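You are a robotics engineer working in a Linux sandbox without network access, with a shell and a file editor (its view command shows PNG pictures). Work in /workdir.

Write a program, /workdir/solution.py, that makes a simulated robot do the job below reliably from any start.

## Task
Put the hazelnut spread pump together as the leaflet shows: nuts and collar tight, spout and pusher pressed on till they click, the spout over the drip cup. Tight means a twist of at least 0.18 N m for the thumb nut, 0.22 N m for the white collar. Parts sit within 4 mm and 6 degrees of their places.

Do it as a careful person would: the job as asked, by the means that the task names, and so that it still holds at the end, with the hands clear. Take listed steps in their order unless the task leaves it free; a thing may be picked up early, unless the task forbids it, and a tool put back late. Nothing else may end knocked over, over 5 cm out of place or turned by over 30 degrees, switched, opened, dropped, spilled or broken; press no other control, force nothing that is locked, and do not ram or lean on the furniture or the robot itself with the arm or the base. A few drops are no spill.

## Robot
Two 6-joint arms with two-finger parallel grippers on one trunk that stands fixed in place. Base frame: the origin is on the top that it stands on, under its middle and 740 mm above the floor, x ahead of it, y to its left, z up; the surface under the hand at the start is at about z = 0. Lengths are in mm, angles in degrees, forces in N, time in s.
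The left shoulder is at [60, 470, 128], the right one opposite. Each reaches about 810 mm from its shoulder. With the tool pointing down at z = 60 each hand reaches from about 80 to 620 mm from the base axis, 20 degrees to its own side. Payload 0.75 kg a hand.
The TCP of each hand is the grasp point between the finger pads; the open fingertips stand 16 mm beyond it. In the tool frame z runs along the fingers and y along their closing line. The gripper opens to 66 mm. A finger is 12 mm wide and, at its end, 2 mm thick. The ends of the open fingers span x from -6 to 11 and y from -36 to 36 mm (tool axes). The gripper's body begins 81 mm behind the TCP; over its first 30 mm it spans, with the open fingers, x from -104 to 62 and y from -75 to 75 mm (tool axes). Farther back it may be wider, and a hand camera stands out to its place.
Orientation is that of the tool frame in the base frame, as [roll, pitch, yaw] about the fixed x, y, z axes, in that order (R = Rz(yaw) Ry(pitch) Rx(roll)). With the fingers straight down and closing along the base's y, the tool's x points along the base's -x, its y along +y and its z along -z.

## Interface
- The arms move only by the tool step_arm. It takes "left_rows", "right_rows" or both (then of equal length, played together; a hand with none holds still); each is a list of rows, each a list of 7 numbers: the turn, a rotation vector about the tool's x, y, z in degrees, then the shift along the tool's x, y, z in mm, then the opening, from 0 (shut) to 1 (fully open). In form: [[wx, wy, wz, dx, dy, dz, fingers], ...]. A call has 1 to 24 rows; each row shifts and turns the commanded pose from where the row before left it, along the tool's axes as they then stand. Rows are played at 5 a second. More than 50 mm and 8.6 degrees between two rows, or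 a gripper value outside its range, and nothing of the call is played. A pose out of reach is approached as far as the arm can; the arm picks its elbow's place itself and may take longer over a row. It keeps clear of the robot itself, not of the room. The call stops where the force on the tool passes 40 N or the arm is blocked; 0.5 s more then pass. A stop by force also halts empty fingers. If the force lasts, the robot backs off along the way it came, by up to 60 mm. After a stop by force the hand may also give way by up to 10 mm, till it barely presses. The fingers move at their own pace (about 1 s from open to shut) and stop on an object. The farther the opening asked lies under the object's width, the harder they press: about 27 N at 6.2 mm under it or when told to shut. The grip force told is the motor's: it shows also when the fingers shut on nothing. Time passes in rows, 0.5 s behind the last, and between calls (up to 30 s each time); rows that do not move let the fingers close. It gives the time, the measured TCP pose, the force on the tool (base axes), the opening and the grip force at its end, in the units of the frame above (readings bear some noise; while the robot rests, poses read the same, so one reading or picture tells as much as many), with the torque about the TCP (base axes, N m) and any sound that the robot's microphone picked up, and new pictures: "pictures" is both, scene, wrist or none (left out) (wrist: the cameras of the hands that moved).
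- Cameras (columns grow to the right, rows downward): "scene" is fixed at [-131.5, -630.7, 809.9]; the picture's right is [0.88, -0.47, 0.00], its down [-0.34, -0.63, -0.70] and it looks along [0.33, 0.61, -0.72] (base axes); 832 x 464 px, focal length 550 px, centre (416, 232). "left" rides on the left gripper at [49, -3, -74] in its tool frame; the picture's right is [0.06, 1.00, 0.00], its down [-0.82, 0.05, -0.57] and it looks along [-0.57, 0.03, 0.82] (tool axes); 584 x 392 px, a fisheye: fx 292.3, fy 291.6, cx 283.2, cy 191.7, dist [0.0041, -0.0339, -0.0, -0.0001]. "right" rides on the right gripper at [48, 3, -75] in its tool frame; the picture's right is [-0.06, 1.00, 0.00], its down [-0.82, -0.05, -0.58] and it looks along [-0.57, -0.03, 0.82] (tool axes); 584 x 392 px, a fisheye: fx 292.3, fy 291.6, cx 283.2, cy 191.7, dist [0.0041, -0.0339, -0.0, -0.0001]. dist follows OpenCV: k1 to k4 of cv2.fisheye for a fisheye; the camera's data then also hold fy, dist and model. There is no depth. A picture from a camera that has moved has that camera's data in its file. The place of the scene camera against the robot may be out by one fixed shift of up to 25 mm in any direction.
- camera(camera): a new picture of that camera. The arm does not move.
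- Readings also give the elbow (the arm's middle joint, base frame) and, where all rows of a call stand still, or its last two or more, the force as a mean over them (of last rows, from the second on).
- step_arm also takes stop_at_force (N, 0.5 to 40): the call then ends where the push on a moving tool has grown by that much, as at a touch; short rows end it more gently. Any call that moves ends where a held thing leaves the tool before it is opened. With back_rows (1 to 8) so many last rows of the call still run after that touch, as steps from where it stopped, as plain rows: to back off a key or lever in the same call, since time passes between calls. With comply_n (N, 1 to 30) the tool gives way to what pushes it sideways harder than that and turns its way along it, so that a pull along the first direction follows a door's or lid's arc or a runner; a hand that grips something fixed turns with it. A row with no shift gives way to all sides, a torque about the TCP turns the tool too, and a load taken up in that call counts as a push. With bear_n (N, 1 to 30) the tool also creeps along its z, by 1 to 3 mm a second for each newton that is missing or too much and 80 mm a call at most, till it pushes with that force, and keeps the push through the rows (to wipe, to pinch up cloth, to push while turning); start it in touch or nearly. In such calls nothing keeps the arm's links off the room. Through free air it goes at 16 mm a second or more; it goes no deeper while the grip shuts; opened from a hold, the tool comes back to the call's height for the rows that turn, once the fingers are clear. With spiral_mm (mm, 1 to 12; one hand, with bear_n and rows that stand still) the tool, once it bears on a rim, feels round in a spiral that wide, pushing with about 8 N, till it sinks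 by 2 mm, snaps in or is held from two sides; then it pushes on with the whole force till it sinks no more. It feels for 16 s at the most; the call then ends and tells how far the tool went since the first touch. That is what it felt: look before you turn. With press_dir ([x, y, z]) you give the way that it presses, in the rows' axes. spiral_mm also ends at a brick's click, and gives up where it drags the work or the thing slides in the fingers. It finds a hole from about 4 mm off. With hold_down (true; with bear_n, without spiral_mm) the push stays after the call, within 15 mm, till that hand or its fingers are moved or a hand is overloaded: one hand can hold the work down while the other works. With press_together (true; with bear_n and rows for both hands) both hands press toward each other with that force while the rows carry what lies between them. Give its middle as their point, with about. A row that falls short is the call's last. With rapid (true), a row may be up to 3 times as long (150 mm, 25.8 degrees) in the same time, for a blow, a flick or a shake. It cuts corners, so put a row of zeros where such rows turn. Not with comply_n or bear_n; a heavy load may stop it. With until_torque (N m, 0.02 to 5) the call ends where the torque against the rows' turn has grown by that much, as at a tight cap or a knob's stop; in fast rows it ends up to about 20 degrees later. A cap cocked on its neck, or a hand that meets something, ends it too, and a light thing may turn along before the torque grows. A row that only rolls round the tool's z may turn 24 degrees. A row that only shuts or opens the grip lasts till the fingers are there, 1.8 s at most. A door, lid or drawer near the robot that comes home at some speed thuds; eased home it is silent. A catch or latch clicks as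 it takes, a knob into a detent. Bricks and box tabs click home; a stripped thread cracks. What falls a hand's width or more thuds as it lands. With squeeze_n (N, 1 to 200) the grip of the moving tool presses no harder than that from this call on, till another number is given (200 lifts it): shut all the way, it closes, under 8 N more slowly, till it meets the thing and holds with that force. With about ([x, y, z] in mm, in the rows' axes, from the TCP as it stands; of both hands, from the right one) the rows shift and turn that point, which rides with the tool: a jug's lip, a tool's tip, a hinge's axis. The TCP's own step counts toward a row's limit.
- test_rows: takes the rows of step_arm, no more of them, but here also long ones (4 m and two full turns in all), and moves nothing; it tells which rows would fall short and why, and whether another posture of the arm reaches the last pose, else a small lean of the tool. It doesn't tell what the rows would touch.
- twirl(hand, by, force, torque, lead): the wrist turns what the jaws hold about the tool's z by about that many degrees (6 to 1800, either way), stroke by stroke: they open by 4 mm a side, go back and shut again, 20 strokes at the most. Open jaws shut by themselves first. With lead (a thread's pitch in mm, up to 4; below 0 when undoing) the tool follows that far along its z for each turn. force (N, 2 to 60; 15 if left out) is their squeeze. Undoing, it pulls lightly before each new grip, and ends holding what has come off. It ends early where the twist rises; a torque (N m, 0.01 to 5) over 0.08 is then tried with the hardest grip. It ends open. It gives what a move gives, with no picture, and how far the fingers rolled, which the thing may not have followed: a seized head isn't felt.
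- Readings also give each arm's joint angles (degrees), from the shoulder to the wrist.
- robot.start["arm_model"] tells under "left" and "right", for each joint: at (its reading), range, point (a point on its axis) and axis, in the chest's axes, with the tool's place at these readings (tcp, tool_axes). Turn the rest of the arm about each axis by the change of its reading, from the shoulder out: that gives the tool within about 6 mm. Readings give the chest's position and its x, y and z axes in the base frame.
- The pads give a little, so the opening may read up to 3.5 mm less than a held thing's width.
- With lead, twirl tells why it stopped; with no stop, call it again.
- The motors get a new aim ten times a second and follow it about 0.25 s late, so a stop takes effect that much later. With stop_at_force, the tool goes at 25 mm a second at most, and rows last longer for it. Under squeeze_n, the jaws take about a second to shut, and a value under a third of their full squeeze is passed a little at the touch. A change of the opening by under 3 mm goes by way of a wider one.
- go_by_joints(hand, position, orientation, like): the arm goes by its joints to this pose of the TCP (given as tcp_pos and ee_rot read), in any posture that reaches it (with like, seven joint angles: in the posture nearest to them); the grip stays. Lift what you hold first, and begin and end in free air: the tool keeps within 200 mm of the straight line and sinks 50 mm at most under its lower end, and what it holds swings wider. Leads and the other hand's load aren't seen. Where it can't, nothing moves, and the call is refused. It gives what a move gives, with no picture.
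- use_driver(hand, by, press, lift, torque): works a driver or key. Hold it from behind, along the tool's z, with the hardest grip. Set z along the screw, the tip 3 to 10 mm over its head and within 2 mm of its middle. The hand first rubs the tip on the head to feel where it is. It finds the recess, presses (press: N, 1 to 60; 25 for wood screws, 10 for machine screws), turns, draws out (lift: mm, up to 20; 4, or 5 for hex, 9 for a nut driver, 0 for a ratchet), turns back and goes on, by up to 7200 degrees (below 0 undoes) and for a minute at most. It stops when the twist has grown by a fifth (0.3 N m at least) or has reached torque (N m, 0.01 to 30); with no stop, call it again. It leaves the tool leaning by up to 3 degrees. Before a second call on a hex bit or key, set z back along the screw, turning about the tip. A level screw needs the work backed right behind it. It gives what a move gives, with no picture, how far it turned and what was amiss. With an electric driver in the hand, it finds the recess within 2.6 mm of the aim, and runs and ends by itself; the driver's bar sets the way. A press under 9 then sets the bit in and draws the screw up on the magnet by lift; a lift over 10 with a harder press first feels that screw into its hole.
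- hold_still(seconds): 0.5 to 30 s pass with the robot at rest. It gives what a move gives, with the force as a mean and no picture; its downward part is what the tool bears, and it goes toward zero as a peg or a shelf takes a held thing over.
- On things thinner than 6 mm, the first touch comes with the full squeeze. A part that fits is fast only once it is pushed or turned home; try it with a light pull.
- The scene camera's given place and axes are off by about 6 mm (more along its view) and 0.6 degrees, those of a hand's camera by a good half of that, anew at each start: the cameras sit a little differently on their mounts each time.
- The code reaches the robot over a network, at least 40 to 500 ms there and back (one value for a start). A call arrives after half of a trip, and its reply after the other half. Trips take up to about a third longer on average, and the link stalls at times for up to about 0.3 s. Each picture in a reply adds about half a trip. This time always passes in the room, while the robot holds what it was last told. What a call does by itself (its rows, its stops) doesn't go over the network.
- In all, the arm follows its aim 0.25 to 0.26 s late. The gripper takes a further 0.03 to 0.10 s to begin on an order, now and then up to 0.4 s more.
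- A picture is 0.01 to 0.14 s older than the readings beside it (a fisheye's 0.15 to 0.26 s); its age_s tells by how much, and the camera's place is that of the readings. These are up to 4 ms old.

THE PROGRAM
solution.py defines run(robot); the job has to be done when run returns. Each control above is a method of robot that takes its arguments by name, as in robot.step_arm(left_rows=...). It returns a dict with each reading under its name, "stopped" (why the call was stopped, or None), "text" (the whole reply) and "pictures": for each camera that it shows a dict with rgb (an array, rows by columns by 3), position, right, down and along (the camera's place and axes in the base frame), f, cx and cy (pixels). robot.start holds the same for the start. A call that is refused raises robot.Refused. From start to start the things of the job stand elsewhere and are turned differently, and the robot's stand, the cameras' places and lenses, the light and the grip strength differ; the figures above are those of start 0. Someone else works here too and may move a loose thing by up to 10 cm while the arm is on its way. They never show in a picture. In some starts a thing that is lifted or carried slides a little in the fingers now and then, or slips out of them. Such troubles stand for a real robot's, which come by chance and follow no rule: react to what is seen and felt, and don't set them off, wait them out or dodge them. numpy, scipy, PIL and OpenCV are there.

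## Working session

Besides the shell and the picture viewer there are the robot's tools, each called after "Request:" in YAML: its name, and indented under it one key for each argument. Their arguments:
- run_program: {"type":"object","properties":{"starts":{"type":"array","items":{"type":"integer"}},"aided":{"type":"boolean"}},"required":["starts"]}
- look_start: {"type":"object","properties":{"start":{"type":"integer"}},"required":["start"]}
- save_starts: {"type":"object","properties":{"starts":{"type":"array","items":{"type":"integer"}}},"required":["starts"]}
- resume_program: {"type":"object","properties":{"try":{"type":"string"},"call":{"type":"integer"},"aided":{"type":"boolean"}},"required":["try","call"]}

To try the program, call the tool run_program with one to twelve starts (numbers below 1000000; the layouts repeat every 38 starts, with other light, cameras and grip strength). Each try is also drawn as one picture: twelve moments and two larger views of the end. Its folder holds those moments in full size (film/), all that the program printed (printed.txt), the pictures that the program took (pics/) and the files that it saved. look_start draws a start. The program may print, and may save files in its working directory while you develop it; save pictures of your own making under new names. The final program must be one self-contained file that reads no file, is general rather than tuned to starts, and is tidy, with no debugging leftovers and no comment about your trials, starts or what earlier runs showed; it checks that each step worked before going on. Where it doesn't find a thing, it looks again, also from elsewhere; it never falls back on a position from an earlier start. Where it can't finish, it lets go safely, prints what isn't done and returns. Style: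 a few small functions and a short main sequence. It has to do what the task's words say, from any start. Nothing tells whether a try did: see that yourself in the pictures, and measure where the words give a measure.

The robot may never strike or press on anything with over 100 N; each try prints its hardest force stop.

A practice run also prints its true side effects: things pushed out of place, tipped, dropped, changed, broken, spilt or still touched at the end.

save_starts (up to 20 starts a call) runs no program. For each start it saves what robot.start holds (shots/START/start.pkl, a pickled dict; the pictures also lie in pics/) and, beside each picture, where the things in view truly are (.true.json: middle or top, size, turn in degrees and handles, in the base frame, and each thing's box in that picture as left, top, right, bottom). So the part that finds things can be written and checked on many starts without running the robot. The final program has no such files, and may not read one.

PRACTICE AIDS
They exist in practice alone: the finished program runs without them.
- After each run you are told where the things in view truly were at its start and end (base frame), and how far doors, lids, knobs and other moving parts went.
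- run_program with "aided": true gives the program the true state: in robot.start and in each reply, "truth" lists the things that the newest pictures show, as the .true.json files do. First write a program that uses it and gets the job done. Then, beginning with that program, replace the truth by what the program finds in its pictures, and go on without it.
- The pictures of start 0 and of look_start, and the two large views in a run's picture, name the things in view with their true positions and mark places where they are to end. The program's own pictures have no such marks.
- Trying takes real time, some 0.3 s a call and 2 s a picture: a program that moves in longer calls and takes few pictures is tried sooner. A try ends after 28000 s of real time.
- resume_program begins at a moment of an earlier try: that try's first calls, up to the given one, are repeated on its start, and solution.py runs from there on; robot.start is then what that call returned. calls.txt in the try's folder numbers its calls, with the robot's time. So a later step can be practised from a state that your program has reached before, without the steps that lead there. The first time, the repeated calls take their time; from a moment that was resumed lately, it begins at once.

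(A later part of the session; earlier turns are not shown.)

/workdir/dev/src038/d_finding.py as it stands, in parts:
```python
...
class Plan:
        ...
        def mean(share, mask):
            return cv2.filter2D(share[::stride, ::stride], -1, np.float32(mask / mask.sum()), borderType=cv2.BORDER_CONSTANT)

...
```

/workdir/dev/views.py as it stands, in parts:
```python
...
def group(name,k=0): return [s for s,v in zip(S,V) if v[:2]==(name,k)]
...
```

Request:
run_program:
  starts: [220,221,222,223,225,217,211,206,199,196,200,209]

```text
start 220: the program ran to its end; ended at 1291 s after 840 calls; force stops 0; side effects: none; picture: runs/039_start220/film.png
truly, at the start (base frame, mm): pump housing middle [334.0, 64.0, 64.0], turned -85.0 degrees; yellow liner middle [518.0, 259.0, 47.0], turned -88.0 degrees; pump cover middle [367.0, 296.0, 12.0], turned -64.0 degrees; white barrel middle [489.0, 112.0, 61.0], turned -52.0 degrees; valve ball middle [512.0, -175.0, 35.0], turned -96.0 degrees; return spring middle [396.0, -319.0, 35.0], turned -159.0 degrees; blue piston middle [585.0, -288.0, 46.0], turned 33.0 degrees; red portion ring middle [367.0, -165.0, 8.0], turned 173.0 degrees; drip cup middle [82.0, 306.0, 9.0], turned 5.0 degrees; thumb nut middle [320.0, 553.0, 8.0], turned 125.0 degrees; thumb nut middle [507.0, 493.0, 8.0], turned -121.0 degrees; white collar middle [146.0, 28.0, 14.0], turned 147.0 degrees; steel spout middle [153.0, -233.0, 18.0], turned -169.0 degrees; brown pusher middle [169.0, -112.0, 11.0], turned -58.0 degrees; draining block middle [521.0, -82.0, 14.0], turned -96.0 degrees
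truly, at the end (base frame, mm): pump housing middle [334.0, 64.0, 64.0], turned -85.0 degrees; yellow liner middle [371.0, 68.0, 60.0], turned -122.0 degrees; pump cover middle [371.0, 67.0, 119.0], turned -85.0 degrees; red portion ring middle [370.0, 67.0, 157.0], turned -151.0 degrees; drip cup middle [269.0, 57.0, 16.0], turned -85.0 degrees; thumb nut middle [365.0, 139.0, 121.0], turned 38.0 degrees; thumb nut middle [378.0, -4.0, 121.0], turned 145.0 degrees; white collar middle [371.0, 67.0, 135.0], turned -145.0 degrees; steel spout middle [321.0, 62.0, 194.0], turned -83.0 degrees; brown pusher middle [368.0, 67.0, 213.0], turned -23.0 degrees
The pump is put together.

start 221: the program ran to its end; ended at 1322 s after 858 calls; force stops 0; side effects: none; picture: runs/039_start221/film.png
truly, at the start (base frame, mm): pump housing middle [221.0, 14.0, 64.0], turned -93.0 degrees; yellow liner middle [285.0, 219.0, 47.0], turned -74.0 degrees; pump cover middle [117.0, 227.0, 12.0], turned -61.0 degrees; white barrel middle [221.0, -151.0, 61.0], turned 40.0 degrees; valve ball middle [295.0, -323.0, 35.0], turned -90.0 degrees; return spring middle [373.0, -350.0, 35.0], turned -100.0 degrees; blue piston middle [428.0, -308.0, 46.0], turned 149.0 degrees; red portion ring middle [219.0, -372.0, 8.0], turned 133.0 degrees; drip cup middle [311.0, 462.0, 9.0], turned -1.0 degrees; thumb nut middle [292.0, 372.0, 8.0], turned 40.0 degrees; thumb nut middle [177.0, 368.0, 8.0], turned 81.0 degrees; white collar middle [129.0, -135.0, 14.0], turned -48.0 degrees; steel spout middle [152.0, -304.0, 18.0], turned -13.0 degrees; brown pusher middle [369.0, -74.0, 11.0], turned 16.0 degrees; draining block middle [295.0, -230.0, 14.0],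 turned -90.0 degrees; pump leaflet middle [532.0, 314.0, 133.0], turned -91.0 degrees
truly, at the end (base frame, mm): pump housing middle [221.0, 14.0, 64.0], turned -93.0 degrees; yellow liner middle [258.0, 11.0, 60.0], turned -85.0 degrees; pump cover middle [259.0, 11.0, 119.0], turned 87.0 degrees; red portion ring middle [258.0, 11.0, 157.0], turned -68.0 degrees; drip cup middle [156.0, 16.0, 16.0], turned -94.0 degrees; thumb nut middle [254.0, -60.0, 121.0], turned -41.0 degrees; thumb nut middle [262.0, 83.0, 121.0], turned 4.0 degrees; white collar middle [259.0, 11.0, 135.0], turned -63.0 degrees; steel spout middle [208.0, 12.0, 194.0], turned -92.0 degrees; brown pusher middle [255.0, 10.0, 213.0], turned -67.0 degrees; draining block middle [295.0, -230.0, 14.0], turned -90.0 degrees; pump leaflet middle [532.0, 314.0, 133.0], turned -91.0 degrees
The pump is put together.

start 222: the program ran to its end; ended at 1428 s after 943 calls; force stops 0; side effects: none; picture: runs/039_start222/film.png
truly, at the start (base frame, mm): pump housing middle [290.0, 12.0, 64.0], turned -82.0 degrees; yellow liner middle [357.0, 296.0, 47.0], turned 4.0 degrees; pump cover middle [156.0, 309.0, 12.0], turned 173.0 degrees; white barrel middle [57.0, -232.0, 61.0], turned -107.0 degrees; valve ball middle [432.0, -321.0, 35.0], turned -123.0 degrees; return spring middle [230.0, -340.0, 35.0], turned -75.0 degrees; blue piston middle [441.0, 46.0, 46.0], turned -179.0 degrees; red portion ring middle [80.0, 11.0, 8.0], turned -72.0 degrees; drip cup middle [255.0, 511.0, 9.0], turned -141.0 degrees; thumb nut middle [357.0, 423.0, 8.0], turned 22.0 degrees; thumb nut middle [449.0, 176.0, 8.0], turned -15.0 degrees; white collar middle [172.0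, -199.0, 14.0], turned -63.0 degrees; steel spout middle [270.0, -190.0, 18.0], turned -8.0 degrees; brown pusher middle [294.0, -304.0, 11.0], turned -74.0 degrees; draining block middle [482.0, -243.0, 14.0], turned -123.0 degrees
truly, at the end (base frame, mm): pump housing middle [290.0, 12.0, 64.0], turned -81.0 degrees; yellow liner middle [328.0, 17.0, 60.0], turned -50.0 degrees; pump cover middle [327.0, 19.0, 119.0], turned -82.0 degrees; red portion ring middle [327.0, 18.0, 157.0], turned 15.0 degrees; drip cup middle [227.0, 1.0, 16.0], turned 99.0 degrees; thumb nut middle [338.0, -54.0, 121.0], turned -53.0 degrees; thumb nut middle [316.0, 89.0, 121.0], turned -72.0 degrees; white collar middle [327.0, 19.0, 135.0], turned -119.0 degrees; steel spout middle [278.0, 11.0, 195.0], turned -81.0 degrees; brown pusher middle [325.0, 18.0, 213.0], turned -46.0 degrees
Trouble: the cover is not where it was
The pump is put together.

start 223: the program ran to its end; ended at 1524 s after 828 calls; force stops 0; side effects: none; picture: runs/039_start223/film.png
truly, at the start (base frame, mm): pump housing middle [295.0, -89.0, 64.0], turned -86.0 degrees; yellow liner middle [382.0, 100.0, 47.0], turned -3.0 degrees; pump cover middle [141.0, 237.0, 12.0], turned -140.0 degrees; white barrel middle [458.0, -45.0, 61.0], turned 80.0 degrees; valve ball middle [395.0, -423.0, 35.0], turned -90.0 degrees; return spring middle [301.0, -424.0, 35.0], turned 166.0 degrees; blue piston middle [233.0, -254.0, 46.0], turned -46.0 degrees; red portion ring middle [137.0, -195.0, 8.0], turned 57.0 degrees; drip cup middle [416.0, 296.0, 9.0], turned 15.0 degrees; thumb nut middle [239.0, 50.0, 8.0], turned -145.0 degrees; thumb nut middle [105.0, -11.0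, 8.0], turned -66.0 degrees; white collar middle [491.0, -226.0, 14.0], turned -172.0 degrees; steel spout middle [353.0, -516.0, 18.0], turned 53.0 degrees; brown pusher middle [315.0, -246.0, 11.0], turned 67.0 degrees; draining block middle [395.0, -330.0, 14.0], turned -90.0 degrees
truly, at the end (base frame, mm): pump housing middle [295.0, -89.0, 64.0], turned -86.0 degrees; yellow liner middle [333.0, -88.0, 60.0], turned -27.0 degrees; pump cover middle [332.0, -88.0, 119.0], turned -87.0 degrees; white barrel middle [332.0, -88.0, 84.0], turned 83.0 degrees; blue piston middle [331.0, -87.0, 145.0], turned -46.0 degrees; red portion ring middle [331.0, -88.0, 157.0], turned 40.0 degrees; drip cup middle [229.0, -92.0, 16.0], turned -86.0 degrees; thumb nut middle [337.0, -159.0, 121.0], turned 146.0 degrees; thumb nut middle [328.0, -15.0, 121.0], turned -178.0 degrees; white collar middle [332.0, -88.0, 135.0], turned -138.0 degrees; steel spout middle [283.0, -89.0, 195.0], turned -88.0 degrees; brown pusher middle [331.0, -88.0, 213.0], turned 70.0 degrees; draining block middle [395.0, -330.0, 14.0], turned -90.0 degrees
The pump is put together.

start 225: the program ran to its end; ended at 1289 s after 866 calls; force stops 0; side effects: none; picture: runs/039_start225/film.png
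truly, at the start (base frame, mm): pump housing middle [235.0, 58.0, 64.0], turned -95.0 degrees; yellow liner middle [426.0, 191.0, 47.0], turned 75.0 degrees; pump cover middle [253.0, 236.0, 12.0], turned 177.0 degrees; white barrel middle [98.0, -105.0, 61.0], turned 125.0 degrees; valve ball middle [377.0, -338.0, 35.0], turned -90.0 degrees; return spring middle [272.0, -187.0, 35.0], turned 74.0 degrees; blue piston middle [445.0, -131.0, 46.0], turned 156.0 degrees; red portion ring middle [194.0, -102.0, 8.0], turned 14.0 degrees; drip cup middle [215.0, 446.0, 9.0], turned -44.0 degrees; thumb nut middle [426.0, 342.0, 8.0], turned -37.0 degrees; thumb nut middle [118.0, 208.0, 8.0], turned -66.0 degrees; white collar middle [262.0, -319.0, 14.0], turned -58.0 degrees; steel spout middle [449.0, -60.0, 18.0], turned 106.0 degrees; brown pusher middle [580.0, -142.0, 11.0], turned -7.0 degrees; draining block middle [377.0, -245.0, 14.0], turned -90.0 degrees; pump leaflet middle [612.0, 368.0, 133.0], turned -86.0 degrees
truly, at the end (base frame, mm): pump housing middle [236.0, 58.0, 64.0], turned -95.0 degrees; yellow liner middle [272.0, 54.0, 60.0], turned 38.0 degrees; pump cover middle [273.0, 54.0, 119.0], turned -95.0 degrees; red portion ring middle [272.0, 54.0, 157.0], turned 19.0 degrees; drip cup middle [172.0, 63.0, 18.0], turned 85.0 degrees; thumb nut middle [266.0, -17.0, 121.0], turned -121.0 degrees; thumb nut middle [279.0, 126.0, 121.0], turned -76.0 degrees; white collar middle [273.0, 54.0, 135.0], turned -43.0 degrees; steel spout middle [224.0, 58.0, 195.0], turned -96.0 degrees; brown pusher middle [272.0, 54.0, 213.0], turned 18.0 degrees; draining block middle [377.0, -245.0, 14.0], turned -90.0 degrees
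The pump is put together.

start 217: the program ran to its end; ended at 1508 s after 942 calls; force stops 0; side effects: none; picture: runs/039_start217/film.png
truly, at the start (base frame, mm): pump housing middle [309.0, 99.0, 64.0], turned -90.0 degrees; yellow liner middle [474.0, 445.0, 47.0], turned 40.0 degrees; pump cover middle [320.0, 330.0, 12.0], turned -82.0 degrees; white barrel middle [212.0, -314.0, 61.0], turned 148.0 degrees; valve ball middle [445.0, -273.0, 35.0], turned -90.0 degrees; return spring middle [166.0, 23.0, 35.0], turned -60.0 degrees; blue piston middle [338.0, -131.0, 46.0], turned 71.0 degrees; red portion ring middle [621.0, -24.0, 8.0], turned -169.0 degrees; drip cup middle [459.0, 306.0, 9.0], turned 56.0 degrees; thumb nut middle [125.0, 358.0, 8.0], turned 161.0 degrees; thumb nut middle [365.0, 530.0, 8.0], turned -139.0 degrees; white collar middle [512.0, -10.0, 14.0], turned -91.0 degrees; steel spout middle [245.0, -166.0, 18.0], turned 168.0 degrees; brown pusher middle [568.0, -220.0, 11.0], turned 104.0 degrees; draining block middle [445.0, -180.0, 14.0], turned -90.0 degrees
truly, at the end (base frame, mm): pump housing middle [309.0, 100.0, 64.0], turned -90.0 degrees; yellow liner middle [346.0, 99.0, 60.0], turned -3.0 degrees; pump cover middle [346.0, 99.0, 119.0], turned -90.0 degrees; red portion ring middle [346.0, 99.0, 157.0], turned -151.0 degrees; drip cup middle [244.0, 101.0, 16.0], turned -91.0 degrees; thumb nut middle [347.0, 171.0, 121.0], turned -10.0 degrees; thumb nut middle [346.0, 27.0, 121.0], turned 85.0 degrees; white collar middle [346.0, 99.0, 135.0], turned -101.0 degrees; steel spout middle [297.0, 99.0, 195.0], turned -89.0 degrees; brown pusher middle [345.0, 99.0, 213.0],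 turned 124.0 degrees
Trouble: the thumb nut is not where it was
The pump is put together.

start 211: the program ran to its end; ended at 1757 s after 1046 calls; force stops 0; side effects: none; picture: runs/039_start211/film.png
truly, at the start (base frame, mm): pump housing middle [270.0, 86.0, 64.0], turned -83.0 degrees; yellow liner middle [8.0, 251.0, 47.0], turned 156.0 degrees; pump cover middle [385.0, 318.0, 12.0], turned 22.0 degrees; white barrel middle [460.0, -251.0, 61.0], turned -3.0 degrees; valve ball middle [373.0, -296.0, 35.0], turned -95.0 degrees; return spring middle [160.0, -122.0, 35.0], turned 89.0 degrees; red portion ring middle [137.0, -181.0, 8.0], turned -10.0 degrees; drip cup middle [188.0, 538.0, 9.0], turned 173.0 degrees; thumb nut middle [143.0, 219.0, 8.0], turned -120.0 degrees; thumb nut middle [415.0, 436.0, 8.0], turned -73.0 degrees; white collar middle [486.0, 40.0, 14.0], turned 57.0 degrees; steel spout middle [278.0, -140.0, 18.0], turned -168.0 degrees; brown pusher middle [257.0, -249.0, 11.0], turned 74.0 degrees; draining block middle [381.0, -203.0, 14.0], turned -95.0 degrees; pump leaflet middle [621.0, 313.0, 133.0], turned -86.0 degrees
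truly, at the end (base frame, mm): pump housing middle [270.0, 86.0, 64.0], turned -83.0 degrees; yellow liner middle [307.0, 89.0, 60.0], turned -157.0 degrees; pump cover middle [307.0, 89.0, 119.0], turned 97.0 degrees; red portion ring middle [306.0, 89.0, 157.0], turned 17.0 degrees; drip cup middle [206.0, 77.0, 16.0], turned 96.0 degrees; thumb nut middle [298.0, 161.0, 121.0], turned -125.0 degrees; thumb nut middle [315.0, 18.0, 121.0], turned -153.0 degrees; white collar middle [307.0, 89.0, 135.0], turned 34.0 degrees; steel spout middle [257.0, 83.0, 195.0], turned -84.0 degrees; brown pusher middle [305.0, 89.0, 213.0], turned 111.0 degrees; draining block middle [380.0, -204.0, 14.0], turned -95.0 degrees
Trouble: the drip cup does not sit in the fingers
Trouble: the drip cup is not where it was
The pump is put together.

start 206: the program ran to its end; ended at 1426 s after 845 calls; force stops 0; side effects: none; picture: runs/039_start206/film.png
truly, at the start (base frame, mm): pump housing middle [373.0, 64.0, 64.0], turned 89.0 degrees; yellow liner middle [345.0, 291.0, 47.0], turned 62.0 degrees; pump cover middle [57.0, 224.0, 12.0], turned -89.0 degrees; white barrel middle [291.0, -370.0, 61.0], turned -20.0 degrees; valve ball middle [349.0, -259.0, 35.0], turned -89.0 degrees; return spring middle [425.0, -136.0, 35.0], turned 152.0 degrees; blue piston middle [281.0, -300.0, 46.0], turned -102.0 degrees; red portion ring middle [260.0, -81.0, 8.0], turned 41.0 degrees; drip cup middle [425.0, 463.0, 9.0], turned 116.0 degrees; thumb nut middle [216.0, 430.0, 8.0], turned 159.0 degrees; thumb nut middle [205.0, 539.0, 8.0], turned 113.0 degrees; white collar middle [77.0, -258.0, 14.0], turned 32.0 degrees; steel spout middle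 [192.0, 163.0, 18.0], turned -49.0 degrees; brown pusher middle [191.0, -192.0, 11.0], turned -162.0 degrees; draining block middle [347.0, -166.0, 14.0], turned -89.0 degrees; pump leaflet middle [589.0, 365.0, 133.0], turned -90.0 degrees
truly, at the end (base frame, mm): pump housing middle [373.0, 64.0, 64.0], turned 89.0 degrees; yellow liner middle [336.0, 64.0, 60.0], turned 39.0 degrees; pump cover middle [336.0, 63.0, 119.0], turned -91.0 degrees; red portion ring middle [337.0, 63.0, 157.0], turned 70.0 degrees; drip cup middle [437.0, 62.0, 16.0], turned 89.0 degrees; thumb nut middle [337.0, 136.0, 121.0], turned 66.0 degrees; thumb nut middle [335.0, -8.0, 121.0], turned -114.0 degrees; white collar middle [336.0, 63.0, 135.0], turned -113.0 degrees; steel spout middle [386.0, 64.0, 195.0], turned 91.0 degrees; brown pusher middle [338.0, 64.0, 213.0], turned -142.0 degrees; draining block middle [347.0, -166.0, 14.0], turned -89.0 degrees; pump leaflet middle [589.0, 365.0, 133.0], turned -90.0 degrees
The pump is put together.

start 199: the program ran to its end; ended at 1563 s after 1061 calls; force stops 0; side effects: none; picture: runs/039_start199/film.png
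truly, at the start (base frame, mm): pump housing middle [255.0, 30.0, 64.0], turned -91.0 degrees; yellow liner middle [340.0, 190.0, 47.0], turned 0.0 degrees; pump cover middle [105.0, 237.0, 12.0], turned 161.0 degrees; white barrel middle [496.0, -345.0, 61.0], turned 161.0 degrees; valve ball middle [345.0, -323.0, 35.0], turned -90.0 degrees; return spring middle [105.0, -38.0, 35.0], turned 127.0 degrees; blue piston middle [421.0, -98.0, 46.0], turned 82.0 degrees; red portion ring middle [113.0, -365.0, 8.0], turned -60.0 degrees; drip cup middle [318.0, 314.0, 9.0], turned -51.0 degrees; thumb nut middle [220.0, 367.0, 8.0], turned -3.0 degrees; thumb nut middle [294.0, 462.0, 8.0], turned 163.0 degrees; white collar middle [207.0, -175.0, 14.0], turned 160.0 degrees; steel spout middle [49.0, -264.0, 18.0], turned -85.0 degrees; brown pusher middle [224.0, -300.0, 11.0], turned -138.0 degrees; draining block middle [345.0, -230.0, 14.0], turned -90.0 degrees; pump leaflet middle [533.0, 332.0, 133.0], turned -92.0 degrees
truly, at the end (base frame, mm): pump housing middle [256.0, 30.0, 64.0], turned -91.0 degrees; yellow liner middle [293.0, 30.0, 60.0], turned -12.0 degrees; pump cover middle [293.0, 29.0, 119.0], turned -91.0 degrees; red portion ring middle [292.0, 28.0, 157.0], turned 3.0 degrees; drip cup middle [190.0, 32.0, 16.0], turned -91.0 degrees; thumb nut middle [293.0, 102.0, 121.0], turned -28.0 degrees; thumb nut middle [292.0, -42.0, 121.0], turned 99.0 degrees; white collar middle [293.0, 29.0, 135.0], turned 144.0 degrees; steel spout middle [242.0, 29.0, 195.0], turned -91.0 degrees; brown pusher middle [290.0, 29.0, 213.0], turned -178.0 degrees; draining block middle [345.0, -229.0, 14.0], turned -90.0 degrees; pump leaflet middle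 [533.0, 332.0, 133.0], turned -92.0 degrees
Trouble: the drip cup is not where it was
Trouble: the arm comes too near the robot itself
The pump is put together.

start 196: the program ran to its end; ended at 1331 s after 875 calls; force stops 0; side effects: none; picture: runs/039_start196/film.png
truly, at the start (base frame, mm): pump housing middle [368.0, -40.0, 64.0], turned -83.0 degrees; yellow liner middle [450.0, 154.0, 47.0], turned -109.0 degrees; pump cover middle [141.0, 195.0, 12.0], turned 81.0 degrees; white barrel middle [589.0, 13.0, 61.0], turned -105.0 degrees; valve ball middle [497.0, -387.0, 35.0], turned -96.0 degrees; return spring middle [309.0, -410.0, 35.0], turned -103.0 degrees; blue piston middle [119.0, -95.0, 46.0], turned -120.0 degrees; red portion ring middle [150.0, -370.0, 8.0], turned -48.0 degrees; drip cup middle [292.0, 344.0, 9.0], turned -78.0 degrees; thumb nut middle [164.0, 326.0, 8.0], turned 126.0 degrees; thumb nut middle [425.0, 334.0, 8.0], turned -23.0 degrees; white collar middle [382.0, -284.0, 14.0], turned 89.0 degrees; steel spout middle [604.0, -88.0, 18.0], turned 147.0 degrees; brown pusher middle [186.0, -65.0, 11.0], turned 96.0 degrees; draining block middle [506.0, -294.0, 14.0], turned -96.0 degrees; pump leaflet middle [668.0, 313.0, 133.0], turned -92.0 degrees
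truly, at the end (base frame, mm): pump housing middle [368.0, -40.0, 64.0], turned -83.0 degrees; yellow liner middle [405.0, -37.0, 60.0], turned -104.0 degrees; pump cover middle [405.0, -37.0, 119.0], turned 97.0 degrees; white barrel middle [405.0, -37.0, 84.0], turned -113.0 degrees; valve ball middle [407.0, -39.0, 37.0], turned -50.0 degrees; return spring middle [406.0, -37.0, 64.0], turned -60.0 degrees; red portion ring middle [405.0, -37.0, 157.0], turned 108.0 degrees; drip cup middle [303.0, -47.0, 16.0], turned -85.0 degrees; thumb nut middle [396.0, 36.0, 121.0], turned -114.0 degrees; thumb nut middle [413.0, -107.0, 121.0], turned 23.0 degrees; white collar middle [405.0, -37.0, 135.0], turned 93.0 degrees; steel spout middle [356.0, -43.0, 195.0], turned -83.0 degrees; brown pusher middle [403.0, -37.0, 213.0], turned 83.0 degrees; draining block middle [505.0, -294.0, 14.0], turned -96.0 degrees
The pump is put together.

start 200: the program ran to its end; ended at 2132 s after 1522 calls; force stops 0; side effects: none; picture: runs/039_start200/film.png
truly, at the start (base frame, mm): pump housing middle [463.0, 84.0, 64.0], turned -87.0 degrees; yellow liner middle [494.0, 271.0, 47.0], turned 83.0 degrees; pump cover middle [146.0, 184.0, 12.0], turned -20.0 degrees; white barrel middle [300.0, 78.0, 61.0], turned -23.0 degrees; valve ball middle [449.0, -290.0, 35.0], turned -90.0 degrees; return spring middle [324.0, -5.0, 35.0], turned 130.0 degrees; blue piston middle [331.0, -70.0, 46.0], turned 71.0 degrees; red portion ring middle [180.0, -294.0, 8.0], turned -104.0 degrees; drip cup middle [332.0, 521.0, 9.0], turned -163.0 degrees; thumb nut middle [186.0, 390.0, 8.0], turned -107.0 degrees; thumb nut middle [457.0, 376.0,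 8.0], turned -131.0 degrees; white collar middle [127.0, -106.0, 14.0], turned -121.0 degrees; steel spout middle [627.0, -188.0, 18.0], turned 21.0 degrees; brown pusher middle [224.0, -99.0, 11.0], turned 139.0 degrees; draining block middle [449.0, -197.0, 14.0], turned -90.0 degrees; pump leaflet middle [685.0, 331.0, 133.0], turned -91.0 degrees
truly, at the end (base frame, mm): pump housing middle [463.0, 84.0, 64.0], turned -88.0 degrees; yellow liner middle [501.0, 84.0, 60.0], turned 49.0 degrees; pump cover middle [501.0, 87.0, 119.0], turned 92.0 degrees; red portion ring middle [500.0, 87.0, 157.0], turned -33.0 degrees; drip cup middle [397.0, 83.0, 16.0], turned -89.0 degrees; thumb nut middle [498.0, 158.0, 121.0], turned 73.0 degrees; thumb nut middle [503.0, 14.0, 121.0], turned 98.0 degrees; white collar middle [501.0, 87.0, 135.0], turned -95.0 degrees; steel spout middle [449.0, 86.0, 194.0], turned -88.0 degrees; brown pusher middle [497.0, 87.0, 213.0], turned 170.0 degrees
Trouble: the thumb nut does not get tight
The pump is put together.

start 209: the program ran to its end; ended at 1406 s after 910 calls; force stops 0; side effects: none; picture: runs/039_start209/film.png
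truly, at the start (base frame, mm): pump housing middle [235.0, 34.0, 64.0], turned 173.0 degrees; yellow liner middle [414.0, 152.0, 47.0], turned -82.0 degrees; pump cover middle [20.0, 254.0, 12.0], turned -103.0 degrees; white barrel middle [503.0, -197.0, 61.0], turned 159.0 degrees; valve ball middle [345.0, -423.0, 35.0], turned -90.0 degrees; return spring middle [245.0, -206.0, 11.0], turned 172.0 degrees; blue piston middle [220.0, -311.0, 46.0], turned 13.0 degrees; red portion ring middle [382.0, -105.0, 8.0], turned 56.0 degrees; drip cup middle [230.0, 385.0, 9.0], turned -41.0 degrees; thumb nut middle [124.0, 187.0, 8.0], turned -121.0 degrees; thumb nut middle [231.0, 259.0, 8.0], turned 94.0 degrees; white collar middle [249.0, -477.0, 14.0], turned 45.0 degrees; steel spout middle [235.0, -155.0, 18.0], turned 72.0 degrees; brown pusher middle [451.0, -311.0, 11.0], turned 75.0 degrees; draining block middle [345.0, -330.0, 14.0], turned -90.0 degrees; pump leaflet middle [581.0, 219.0, 133.0], turned -90.0 degrees
truly, at the end (base frame, mm): pump housing middle [235.0, 34.0, 64.0], turned 174.0 degrees; yellow liner middle [231.0, -3.0, 60.0], turned -89.0 degrees; pump cover middle [230.0, -2.0, 119.0], turned -6.0 degrees; blue piston middle [230.0, -1.0, 145.0], turned 47.0 degrees; red portion ring middle [230.0, -2.0, 157.0], turned 32.0 degrees; drip cup middle [240.0, 98.0, 16.0], turned -6.0 degrees; thumb nut middle [302.0, -10.0, 121.0], turned -125.0 degrees; thumb nut middle [159.0, 5.0, 121.0], turned 44.0 degrees; white collar middle [230.0, -2.0, 135.0], turned 80.0 degrees; steel spout middle [237.0, 47.0, 195.0], turned 173.0 degrees; brown pusher middle [231.0, 0.0, 213.0], turned 139.0 degrees; draining block middle [345.0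, -330.0, 14.0], turned -90.0 degrees
Trouble: the liner is not where it was
The pump is put together.
```

```bash
cd /workdir; cp solution.py dev/solution039.py; cp -r src dev/src039; ls runs/039_start225 runs/039_start225/film; ls runs/039_start225/pics | wc -l; sed -n 55,100p runs/039_start225/calls.txt | cut -c1-200
```

```text
runs/039_start225:
calls.txt
film
film.png
pics
printed.txt
solution.py

runs/039_start225/film:
00_0s.png
01_36s.png
02_75s.png
03_165s.png
04_228s.png
05_321s.png
06_446s.png
07_617s.png
08_802s.png
09_989s.png
10_1155s.png
11_1289s.png
294
55 81.4 s camera
56 83.7 s step_arm
57 83.8 s camera
58 85.4 s step_arm
59 115.0 s test_rows
60 115.8 s step_arm
61 116.6 s go_by_joints
62 122.0 s step_arm
63 123.0 s step_arm
64 124.5 s step_arm
65 124.7 s camera
66 126.5 s step_arm
67 126.6 s camera
68 128.6 s step_arm
69 129.4 s go_by_joints
70 134.8 s step_arm
71 138.9 s step_arm
72 139.0 s camera
73 141.5 s step_arm
74 142.7 s step_arm
75 143.9 s step_arm
76 144.0 s camera
77 145.2 s step_arm
78 147.2 s step_arm
79 147.3 s camera
80 149.5 s step_arm
81 150.3 s go_by_joints
82 155.7 s step_arm
83 160.1 s step_arm
84 160.2 s camera
85 162.3 s step_arm
86 163.5 s step_arm
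87 164.7 s step_arm
88 165.9 s step_arm
89 167.1 s step_arm
90 168.3 s step_arm
91 173.7 s step_arm
92 176.5 s step_arm
93 177.7 s step_arm
94 177.8 s camera
95 178.9 s step_arm
96 179.9 s step_arm
97 181.9 s step_arm
98 182.0 s camera
99 183.9 s step_arm
100 184.7 s go_by_joints
```

View /workdir/runs/039_start225/film.png

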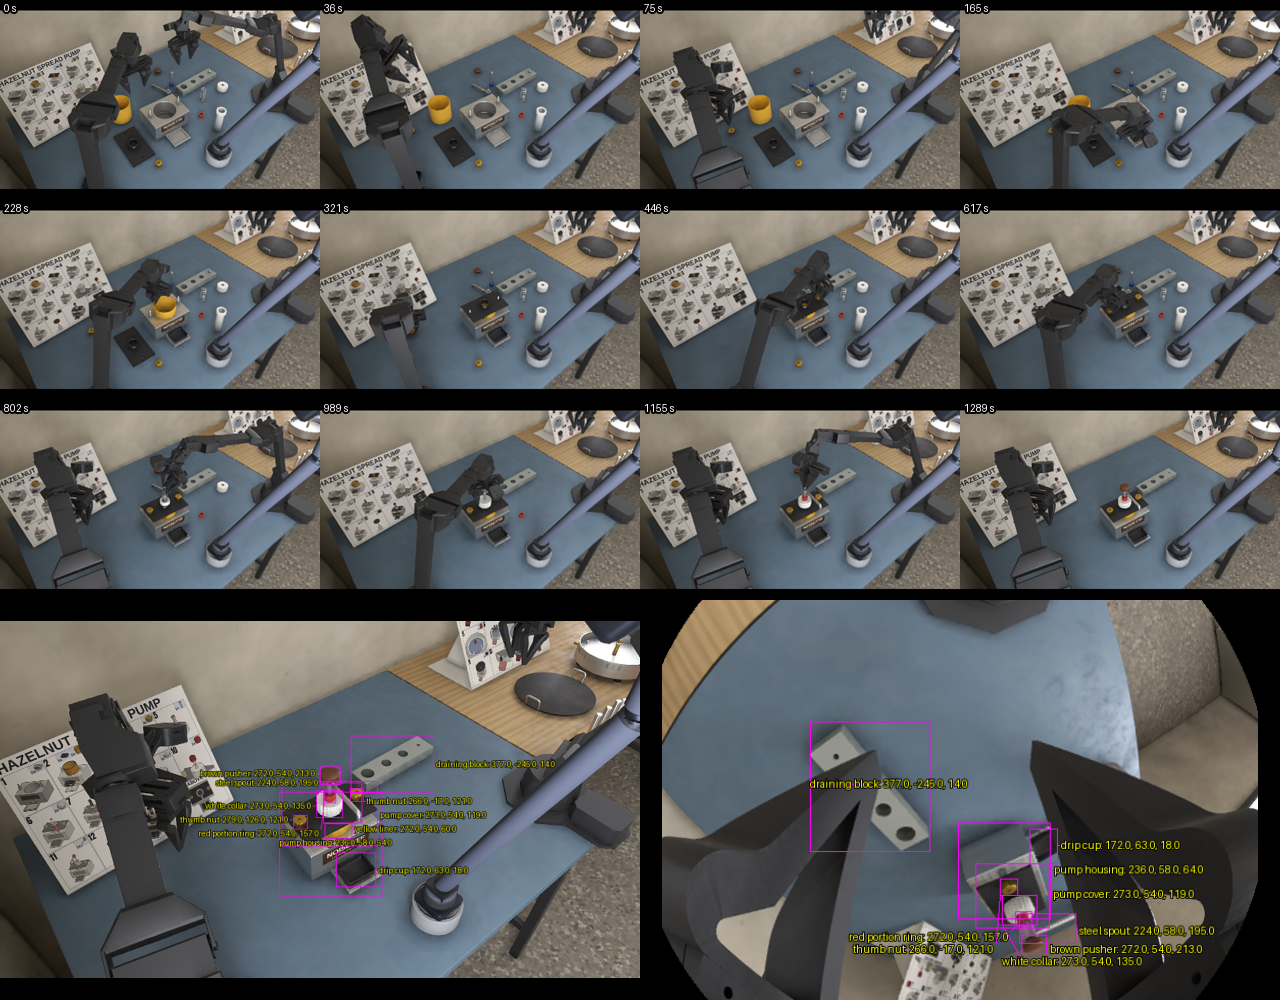

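```bash
cd /workdir; ls runs/039_start225/pics | sed -n 55,80p | tr '\n' ' '; cat dev/t_cup.py; python3 - <<'E'
import glob,re
# true cup offsets at first pump look after release, all logs
rows=[]
for f in sorted(glob.glob('runs/0[23]*/log.txt')):
    L=open(f).read().split('\n')
    for i,l in enumerate(L):
        if 'saved step0' in l:
            m=[x for x in L[max(0,i-6):i] if ' pump ' in x]
            if m: rows.append((f.split('/')[1],m[-1].split('|')[-1]))
for r in rows:
    if not re.search(r'16\. *\] t0',r[1]): print(*r)
print(len(rows))
import numpy as np
T=np.array([[float(x) for x in re.search(r'true \[([^\]]*)\]',r[1]).group(1).split()] for r in rows if 'true [' in r[1]])
M=np.array([[float(x) for x in re.search(r'mine \[([^\]]*)\]',r[1]).group(1).split()] for r in rows if 'true [' in r[1]])
ok=T[:,2]<16.5
print(T[ok].mean(0),T[ok].std(0),T[ok].min(0),T[ok].max(0));print((M-T)[ok].mean(0),(M-T)[ok].std(0))
E
```

```text
068_right.json 068_right.png 070_right.json 070_right.png 080_left.json 080_left.png 082_left.json 082_left.png 089_left.json 089_left.png 093_left.json 093_left.png 097_left.json 097_left.png 103_left.json 103_left.png 115_left.json 115_left.png 119_left.json 119_left.png 125_left.json 125_left.png 127_left.json 127_left.png 132_left.json 132_left.png exec(open('/workdir/dev/harness.py').read())
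def note(*a,**k): pass
rows=[]
for run in sorted(glob.glob('/workdir/runs/0[23]?_start*')):
    if not os.path.exists(run+'/states.pkl') or run[-12:].lstrip('s/')<'026': continue
    f=open(run+'/states.pkl','rb');prev=None;end=None
    while True:
        try: st=pickle.load(f)
        except Exception: break
        h=st['hands'][st['hand']=='right'];T=[x for x in st['truth'] if 'cup' in x['name']]
        if st['tag'].strip()=='load' and prev=='on table' and h['load'] is not None and st['scene'][h['load']-2][0]=='drip cup' and T:
            g=inv(st['scene'][h['load']-2][2]);p=carry(g,GRIP_POINT[:3,3])
            rows.append(['end' if abs(p[0])>25 else 'side',int(8*round(np.degrees(np.arcsin(-g[2,0]))/8)),T[0]['tilt'],round(p[2],1),run.split('/')[-1].replace('start',''),None])
        if st['tag'].strip()=='pump' and T and rows and rows[-1][4]==run.split('/')[-1].replace('start',''): rows[-1][5]=(T[0]['centre'][2],T[0]['tilt'])
        prev=st['tag'].strip()
rows.sort(key=lambda r:r[:2])
for k,g in itertools.groupby(rows,key=lambda r:r[:2]): print(k,[r[2] for r in g])
print([r for r in rows if r[2]>8]);print([r for r in rows if r[5] and r[5]!=(16,0)])
029_start42  mine [  -2.4 -100.1   16.3] t0.2 true [   1. -100.   18.] t4 y0 [7.0, 29.0]
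029_start44  mine [  -1.7 -102.7   15.9] t0.6 true [   0.1 -101.5   18. ] t4 y-1 [7.0, 29.0]
036_start168  mine [   1.2 -101.5   15.9] t1.2 true [   0.1 -100.    18. ] t4 y0 [7.0, 29.0]
51
[ 8.33333333e-02 -1.01806250e+02  1.60000000e+01] [1.14096694 0.94635402 0.        ] [  -2.5 -104.1   16. ] [   2.1 -100.3   16. ]
[-0.4125     -0.03541667  0.11458333] [1.46182321 0.96641295 0.51274977]
```

```bash
cd /workdir; for s in 5 0; do echo == $s; grep -n "RESULT" runs/038_start$s/log.txt | head -3 | cut -c1-60; n=$(grep -n "RESULT" runs/038_start$s/log.txt | head -1 | cut -d: -f1); m=$(grep -n "RESULT" runs/038_start$s/log.txt | sed -n 2p | cut -d: -f1); sed -n "$n,${m}p" runs/038_start$s/log.txt | sed 's/  */ /g; s/\[ /[/g' | grep -v "settle " | cut -c1-220; done; for r in 029_start42 029_start44 036_start168; do echo == $r;  n=$(grep -n "saved step0" runs/$r/log.txt | head -1 | cut -d: -f1); sed -n "$((n-14)),${n}p" runs/$r/log.txt | sed 's/  */ /g; s/\[ /[/g' | grep -v "settle " | cut -c1-220; done
```

```text
== 5
239:[315 500] RESULT (0, 3) 3 | mine [  2.3 -99.4  15.4] t1.
259:[337 535] RESULT (0, 3) 5 | mine [  1.4 -98.9  15.9] t0.
275:[355 564] RESULT (0, -3) 3 | mine [   0.8 -105.4   13.8]
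[315 500] RESULT (0, 3) 3 | mine [2.3 -99.4 15.4] t1.1 true [1.9 -99.3 18. ] t5 y1 [7.0, 29.0]
[320 507] <39> load [0.59, 0.61, 0.47] 2.1 kept [0. 0. -0.2 -0.3 -0.1 -0.1] | mine [3.9 -102.2 60.1] t2.4 true [3.2 -101.8 61. ] t6 y1 [47.0, 75.0]
[327 517] settled 7 0.78 -0.44 [-0.6 0.5 0. ]
[327 517] lower 6.56 push -3.61 [0.6 0.5] [-0.6 0.5 0. ] [0.1 0.2 0.9 -0. -0.2 0.3] | mine [-0.4 -98.3 22.5] t0.8 true [-0.7 -97.4 23. ] t6 y0 [10.0, 36.0]
[328 519] lower 6.23 push -2.0 [0.6 0.5] [-0.5 0.6 0. ] [0.1 0.2 0.6 -0.2 0.3 0.3] | mine [-0.3 -98.4 22.1] t0.8 true [-0.7 -97.4 23. ] t6 y0 [10.0, 36.0]
[329 520] lower 3.25 push -1.52 [0.8 -0.6] [-0.6 0.5 0.1] [0.1 0.3 0.4 -0.2 0.2 0.2] | mine [0.7 -98.5 19.2] t0.8 true [0.3 -97.7 20. ] t6 y0 [7.0, 33.0]
[330 521] lower 2.75 push 0.11 [0.5 -0.8] [-0.6 0.4 0.2] [0.1 0.2 0.2 -0.1 0.5 0. ] | mine [0.8 -98.8 18.7] t0.7 true [0.3 -97.7 20. ] t5 y0 [7.0, 32.0]
[331 523] lower 1.58 push 1.77 [0.9 -1.3] [-0.7 0.4 0.2] [0. 0.1 0.1 -0.1 0.6 -0.1] | mine [1.4 -98.6 17.5] t0.8 true [0.3 -97.7 19. ] t5 y0 [7.0, 31.0]
[332 524] lower -0.22 push 2.96 [1.2 -1.6] [-0.7 0.4 0.2] [0. 0.2 -0.1 -0.1 0.8 -0.1] | mine [1.8 -98.4 15.7] t0.8 true [1.2 -98. 18. ] t5 y0 [7.0, 29.0]
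[333 525] lower -0.56 push 7.99 [1.1 -2.5] [-0.9 0.3 0.3] [0. -0. -0.3 -0.1 0.8 -0.3] | mine [2.6 -98.8 15.3] t0.9 true [2.2 -98.3 18. ] t5 y0 [7.0, 29.0]
[333 525] feel 0 5 [-1.1 2.5 0. ]
[335 534] lower -0.53 push 6.51 [0.7 -1.5] [-0.7 0.2 0.3] [-0. -0.1 -0.1 -0.2 0.3 -0.3] | mine [1.5 -98.8 15.4] t0.7 true [0.9 -99. 18. ] t5 y1 [7.0, 29.0]
[337 535] RESULT (0, 3) 5 | mine [1.4 -98.9 15.9] t0.7 true [0.9 -99. 18. ] t5 y0 [7.0, 30.0]
== 0
239:[318 445] RESULT (0, 3) 3 | mine [ -0.3 -97.9  15.4] t0.
255:[336 472] RESULT (0, 3) 5 | mine [ -0.4 -97.9  15.1] t0.
268:[352 497] RESULT (0, -3) 3 | mine [  -0.5 -104.6   13.1]
[318 445] RESULT (0, 3) 3 | mine [-0.3 -97.9 15.4] t0.4 true [-1.3 -97.2 19. ] t2 y178 [9.0, 29.0]
[323 452] <40> load [0.56, 0.52, 0.52] 2.0 kept [0.1 0.1 0.2 -0. 0.1 -0. ] | mine [4.5 -98.7 60.3] t2.8 true [3.6 -98.7 62. ] t3 y179 [51.0, 73.0]
[327 457] settled 4 0.52 -0.01 [-0.5 -0.4 0.1]
[327 457] lower 6.99 push 0.11 [0.5 -0. ] [-0.5 -0.4 0.1] [0.1 0.4 -0. 0.2 0.4 -0.2] | mine [0. -98.6 22.9] t0.8 true [-1.4 -98.2 24. ] t2 y179 [14.0, 35.0]
[328 459] lower 4.48 push -1.13 [0.5 -0. ] [-0.6 -0.3 -0. ] [0.1 0.4 -0.1 0. 0.4 0. ] | mine [0. -98.6 20.4] t0.8 true [-1.4 -98.2 22. ] t2 y179 [12.0, 32.0]
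[329 460] lower 2.87 push 1.09 [1.2 -1.1] [-0.7 -0.6 -0.1] [0.1 0.4 -0.2 -0. 0.2 0.2] | mine [1.1 -98. 18.8] t1.0 true [-0.4 -98.3 21. ] t1 y179 [11.0, 31.0]
[330 461] lower 2.63 push 1.87 [1.5 -1.3] [-0.8 -0.7 -0.1] [0.1 0.2 -0.3 -0.1 0.4 0.3] | mine [1.3 -97.8 18.5] t1.1 true [-0.3 -97.3 21. ] t1 y179 [11.0, 31.0]
[331 462] lower 1.8 push 3.34 [1.7 -1.4] [-0.9 -0.9 -0.2] [0.1 -0.1 -0.2 -0.1 0.3 0.3] | mine [1.4 -97.6 17.7] t1.3 true [-0.3 -97.3 20. ] t1 y179 [10.0, 30.0]
[331 462] feel 0 5 [-1.7 1.4 -0. ]
[333 470] lower -0.64 push 1.77 [0.9 0.8] [-0.4 -0.5 0.2] [-0.1 0.1 0.1 0.1 0. -0.5] | mine [-0.8 -98.1 15.3] t0.7 true [-2.4 -98.1 19. ] t2 y179 [9.0, 29.0]
[334 471] lower -0.7 push 4.16 [0.9 0.7] [-0.5 -0.5 0.2] [-0.1 -0.2 -0.1 -0.1 0.3 -0.3] | mine [-0.7 -98.1 15.2] t0.8 true [-2.3 -97.1 19. ] t2 y179 [9.0, 29.0]
[336 472] RESULT (0, 3) 5 | mine [-0.4 -97.9 15.1] t0.9 true [-1.3 -97.2 19. ] t2 y179 [9.0, 29.0]
== 029_start42
[86 186] settled 4 0.26 0.22 [-0.4 -0.4 0.4]
[86 186] lower 7.22 push -2.25 [0.1 -0.2] [-0.4 -0.4 0.4] [-0. 0.7 0.2 0.1 0.5 -0.1] | mine [0.2 -101.9 23.1] t0.5 true [-0. -101. 26.] t8 y-1 [11.0, 41.0]
[87 188] lower 7.07 push -1.06 [0.8 -1.7] [-0.5 -0.7 0.4] [-0. 0.7 -0.3 0.1 0.6 -0.3] | mine [1.6 -101.2 23. ] t0.8 true [1. -101. 26.] t8 y-1 [11.0, 41.0]
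[88 189] lower 5.05 push 2.78 [0.7 -2.3] [-0.6 -0.9 -0.1] [0. 0.5 -0. 0.1 0.1 0.1] | mine [2.1 -101.4 20.9] t1.2 true [2. -101. 25.] t7 y0 [11.0, 38.0]
[89 191] lower 3.38 push 0.01 [0.7 -1.6] [-0.7 -0.8 -0.1] [0. 0.3 0.1 -0. -0.2 0.2] | mine [1.4 -101.4 19.3] t1.2 true [2. -101. 24.] t7 y0 [11.0, 37.0]
[90 192] lower 3.48 push -0.51 [0.7 -1.6] [-0.7 -0.8 -0.1] [0. 0.2 -0.2 -0. 0.2 0.2] | mine [1.4 -101.4 19.4] t1.2 true [2. -101. 24.] t7 y0 [11.0, 37.0]
[91 194] lower 3.38 push 2.11 [0.8 -1.7] [-0.7 -0.8 -0.1] [0. 0.1 -0.5 -0. 0.6 0.1] | mine [1.5 -101.3 19.3] t1.2 true [2. -101. 24.] t7 y0 [11.0, 37.0]
[92 195] lower 2.98 push 4.19 [0.9 -2.1] [-0.7 -0.8 -0.1] [0. 0.2 -1. -0. 1. 0.1] | mine [1.9 -101.1 18.9] t1.2 true [2. -100. 23.] t6 y0 [10.0, 36.0]
[93 195] <8> load 0.48 0.49 1.9 [0.1 -0.1 -0.1 -0.2 -0.3 -0. ] kept [0.4 -0.1 -0.3 -0.2 -0.4 -0.7] | mine [2.1 -101.5 18.9] t1.2 true [2. -100. 23.] t6 y0 [10.0, 36.0]
[97 202] <9> pump 0.59 [-0.3 -0.1 0.2 0.1 -1.7 1.7] drip:0.55 | mine [-2.4 -100.1 16.3] t0.2 true [1. -100. 18.] t4 y0 [7.0, 29.0]
saved step0.pkl at call 97
== 029_start44
[83 150] settled 3 0.51 0.05 [-0.7 -0.1 0.2]
[83 150] lower 7.05 push 0.19 [0.4 -0.3] [-0.7 -0.1 0.2] [0.1 0.4 -0.1 -0.3 0.1 0. ] | mine [0.3 -101.7 23. ] t0.9 true [-0.9 -101.4 22. ] t4 y-2 [11.0, 33.0]
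[84 152] lower 5.26 push 1.88 [0.4 -0.1] [-0.7 -0.2 0.1] [0.1 0.3 0.1 -0.3 -0.1 -0. ] | mine [0.1 -101.8 21.2] t0.9 true [-0.9 -101.4 21. ] t2 y-2 [11.0, 31.0]
[85 153] lower 4.08 push 2.46 [0.4 -0.3] [-0.7 -0.3 0.2] [0.1 0.1 0.1 -0.3 -0.1 -0.2] | mine [0.3 -101.7 20. ] t0.9 true [-0.9 -101.4 21. ] t1 y-2 [11.0, 30.0]
[86 154] lower 3.65 push 2.11 [0.3 -0.2] [-0.6 -0.3 0.1] [0. -0. -0. -0.3 0.2 -0.2] | mine [0.2 -101.9 19.5] t0.8 true [-0.9 -101.4 20. ] t0 y-2 [11.0, 30.0]
[87 155] lower 2.36 push 3.88 [0.1 -0.5] [-0.6 -0.4 0. ] [0.1 -0.1 -0.1 -0.3 0.2 -0.1] | mine [0.4 -102.1 18.3] t0.9 true [-0.9 -101.4 20. ] t1 y-1 [10.0, 29.0]
[88 156] lower 1.05 push 4.56 [-0. -0.9] [-0.5 -0.5 -0. ] [0.1 -0.2 -0.2 -0.1 0.4 -0.1] | mine [0.9 -102.2 16.9] t0.8 true [0.1 -101.5 19. ] t3 y-1 [9.0, 29.0]
[89 158] lower -0.87 push 6.08 [-0.2 -1.3] [-0.5 -0.6 -0.1] [0. -0.2 -0.2 -0. 0.4 -0. ] | mine [1.1 -102.4 15. ] t0.8 true [0.1 -101.5 18. ] t4 y-1 [7.0, 29.0]
[90 158] <8> load 0.27 0.42 2.6 [-0.2 0.1 0.2 -0. -0.2 0. ] SLIP [-1. 0.7 1. -0.5 -0.6 0.3] | mine [1.9 -102.8 15.3] t1.7 true [0.1 -101.5 18. ] t4 y-1 [7.0, 29.0]
[94 162] <9> pump 0.56 [-0.2 0. 0.5 -1.1 0.1 0.1] drip:0.47 | mine [-1.7 -102.7 15.9] t0.6 true [0.1 -101.5 18. ] t4 y-1 [7.0, 29.0]
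saved step0.pkl at call 94
== 036_start168
[89 167] settled 8 0.9 0.26 [0.2 -0.5 -0.2]
[89 167] lower 7.26 push -3.69 [-0.9 0. ] [0.2 -0.5 -0.2] [0.1 0.5 0.7 0.1 0. 0.2] | mine [0. -101. 23.2] t0.3 true [0. -97. 24.] t3 y0 [13.0, 35.0]
[90 168] lower 5.76 push -2.21 [-0.4 -0.2] [0.2 -0.4 -0.1] [0.1 0.5 0.4 0.1 0.3 0.2] | mine [-0.2 -101.5 21.7] t0.3 true [0.1 -98. 23. ] t3 y0 [12.0, 34.0]
[91 170] lower 3.72 push -1.8 [-0. -0.3] [0.3 -0.5 -0.1] [0.1 0.6 0.3 0.2 0.4 0.2] | mine [-0.3 -101.9 19.6] t0.3 true [-0.9 -98. 21. ] t3 y0 [10.0, 32.0]
[92 171] lower 2.68 push -0.67 [1. -0.9] [0.3 -0.7 0. ] [0.1 0.6 -0.1 0.2 0.5 0.1] | mine [-0.8 -102.9 18.6] t0.5 true [-0.9 -99. 20. ] t2 y0 [9.0, 30.0]
[93 172] lower 2.09 push 0.67 [1.2 -1.3] [0.5 -0.8 0.2] [0. 0.4 -0.2 0.2 0.6 -0.1] | mine [-1.2 -103.1 18. ] t0.7 true [-1.9 -100. 20. ] t2 y0 [9.0, 30.0]
[94 173] lower 1.33 push 3.22 [1.7 -1.2] [0.4 -0.8 0.1] [0. 0.4 -0.5 0.1 1. 0.1] | mine [-1.1 -103.6 17.2] t0.7 true [-1.9 -100. 19. ] t2 y0 [9.0, 29.0]
[94 173] feel 0 3 [-1.7 1.2 -0. ]
[96 182] lower 0.15 push 5.6 [1.4 0.3] [0.5 -0.6 0.6] [-0.2 0.2 0.1 0.3 0. -0.6] | mine [0.5 -103.3 16.1] t0.8 true [0.1 -100. 18. ] t4 y0 [7.0, 29.0]
[97 183] lower 0.1 push 9.96 [1.7 -0. ] [0.6 -0.8 0.5] [-0.2 0.1 0. 0.3 0.2 -0.5] | mine [0.1 -103.6 16. ] t0.9 true [0.1 -100. 18. ] t4 y0 [7.0, 29.0]
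[98 183] <8> load [0.25, 0.49, 0.47] 2.2 SLIP [-0. -1.6 0.6 1.8 0.1 -1. ] | mine [0.3 -101.8 17.4] t2.4 true [0.1 -100. 18. ] t4 y0 [7.0, 29.0]
[102 188] <9> pump 0.42 [-0.2 0. 0. 0.1 -0.5 -1.1] drip:0.46 | mine [1.2 -101.5 15.9] t1.2 true [0.1 -100. 18. ] t4 y0 [7.0, 29.0]
saved step0.pkl at call 102
```

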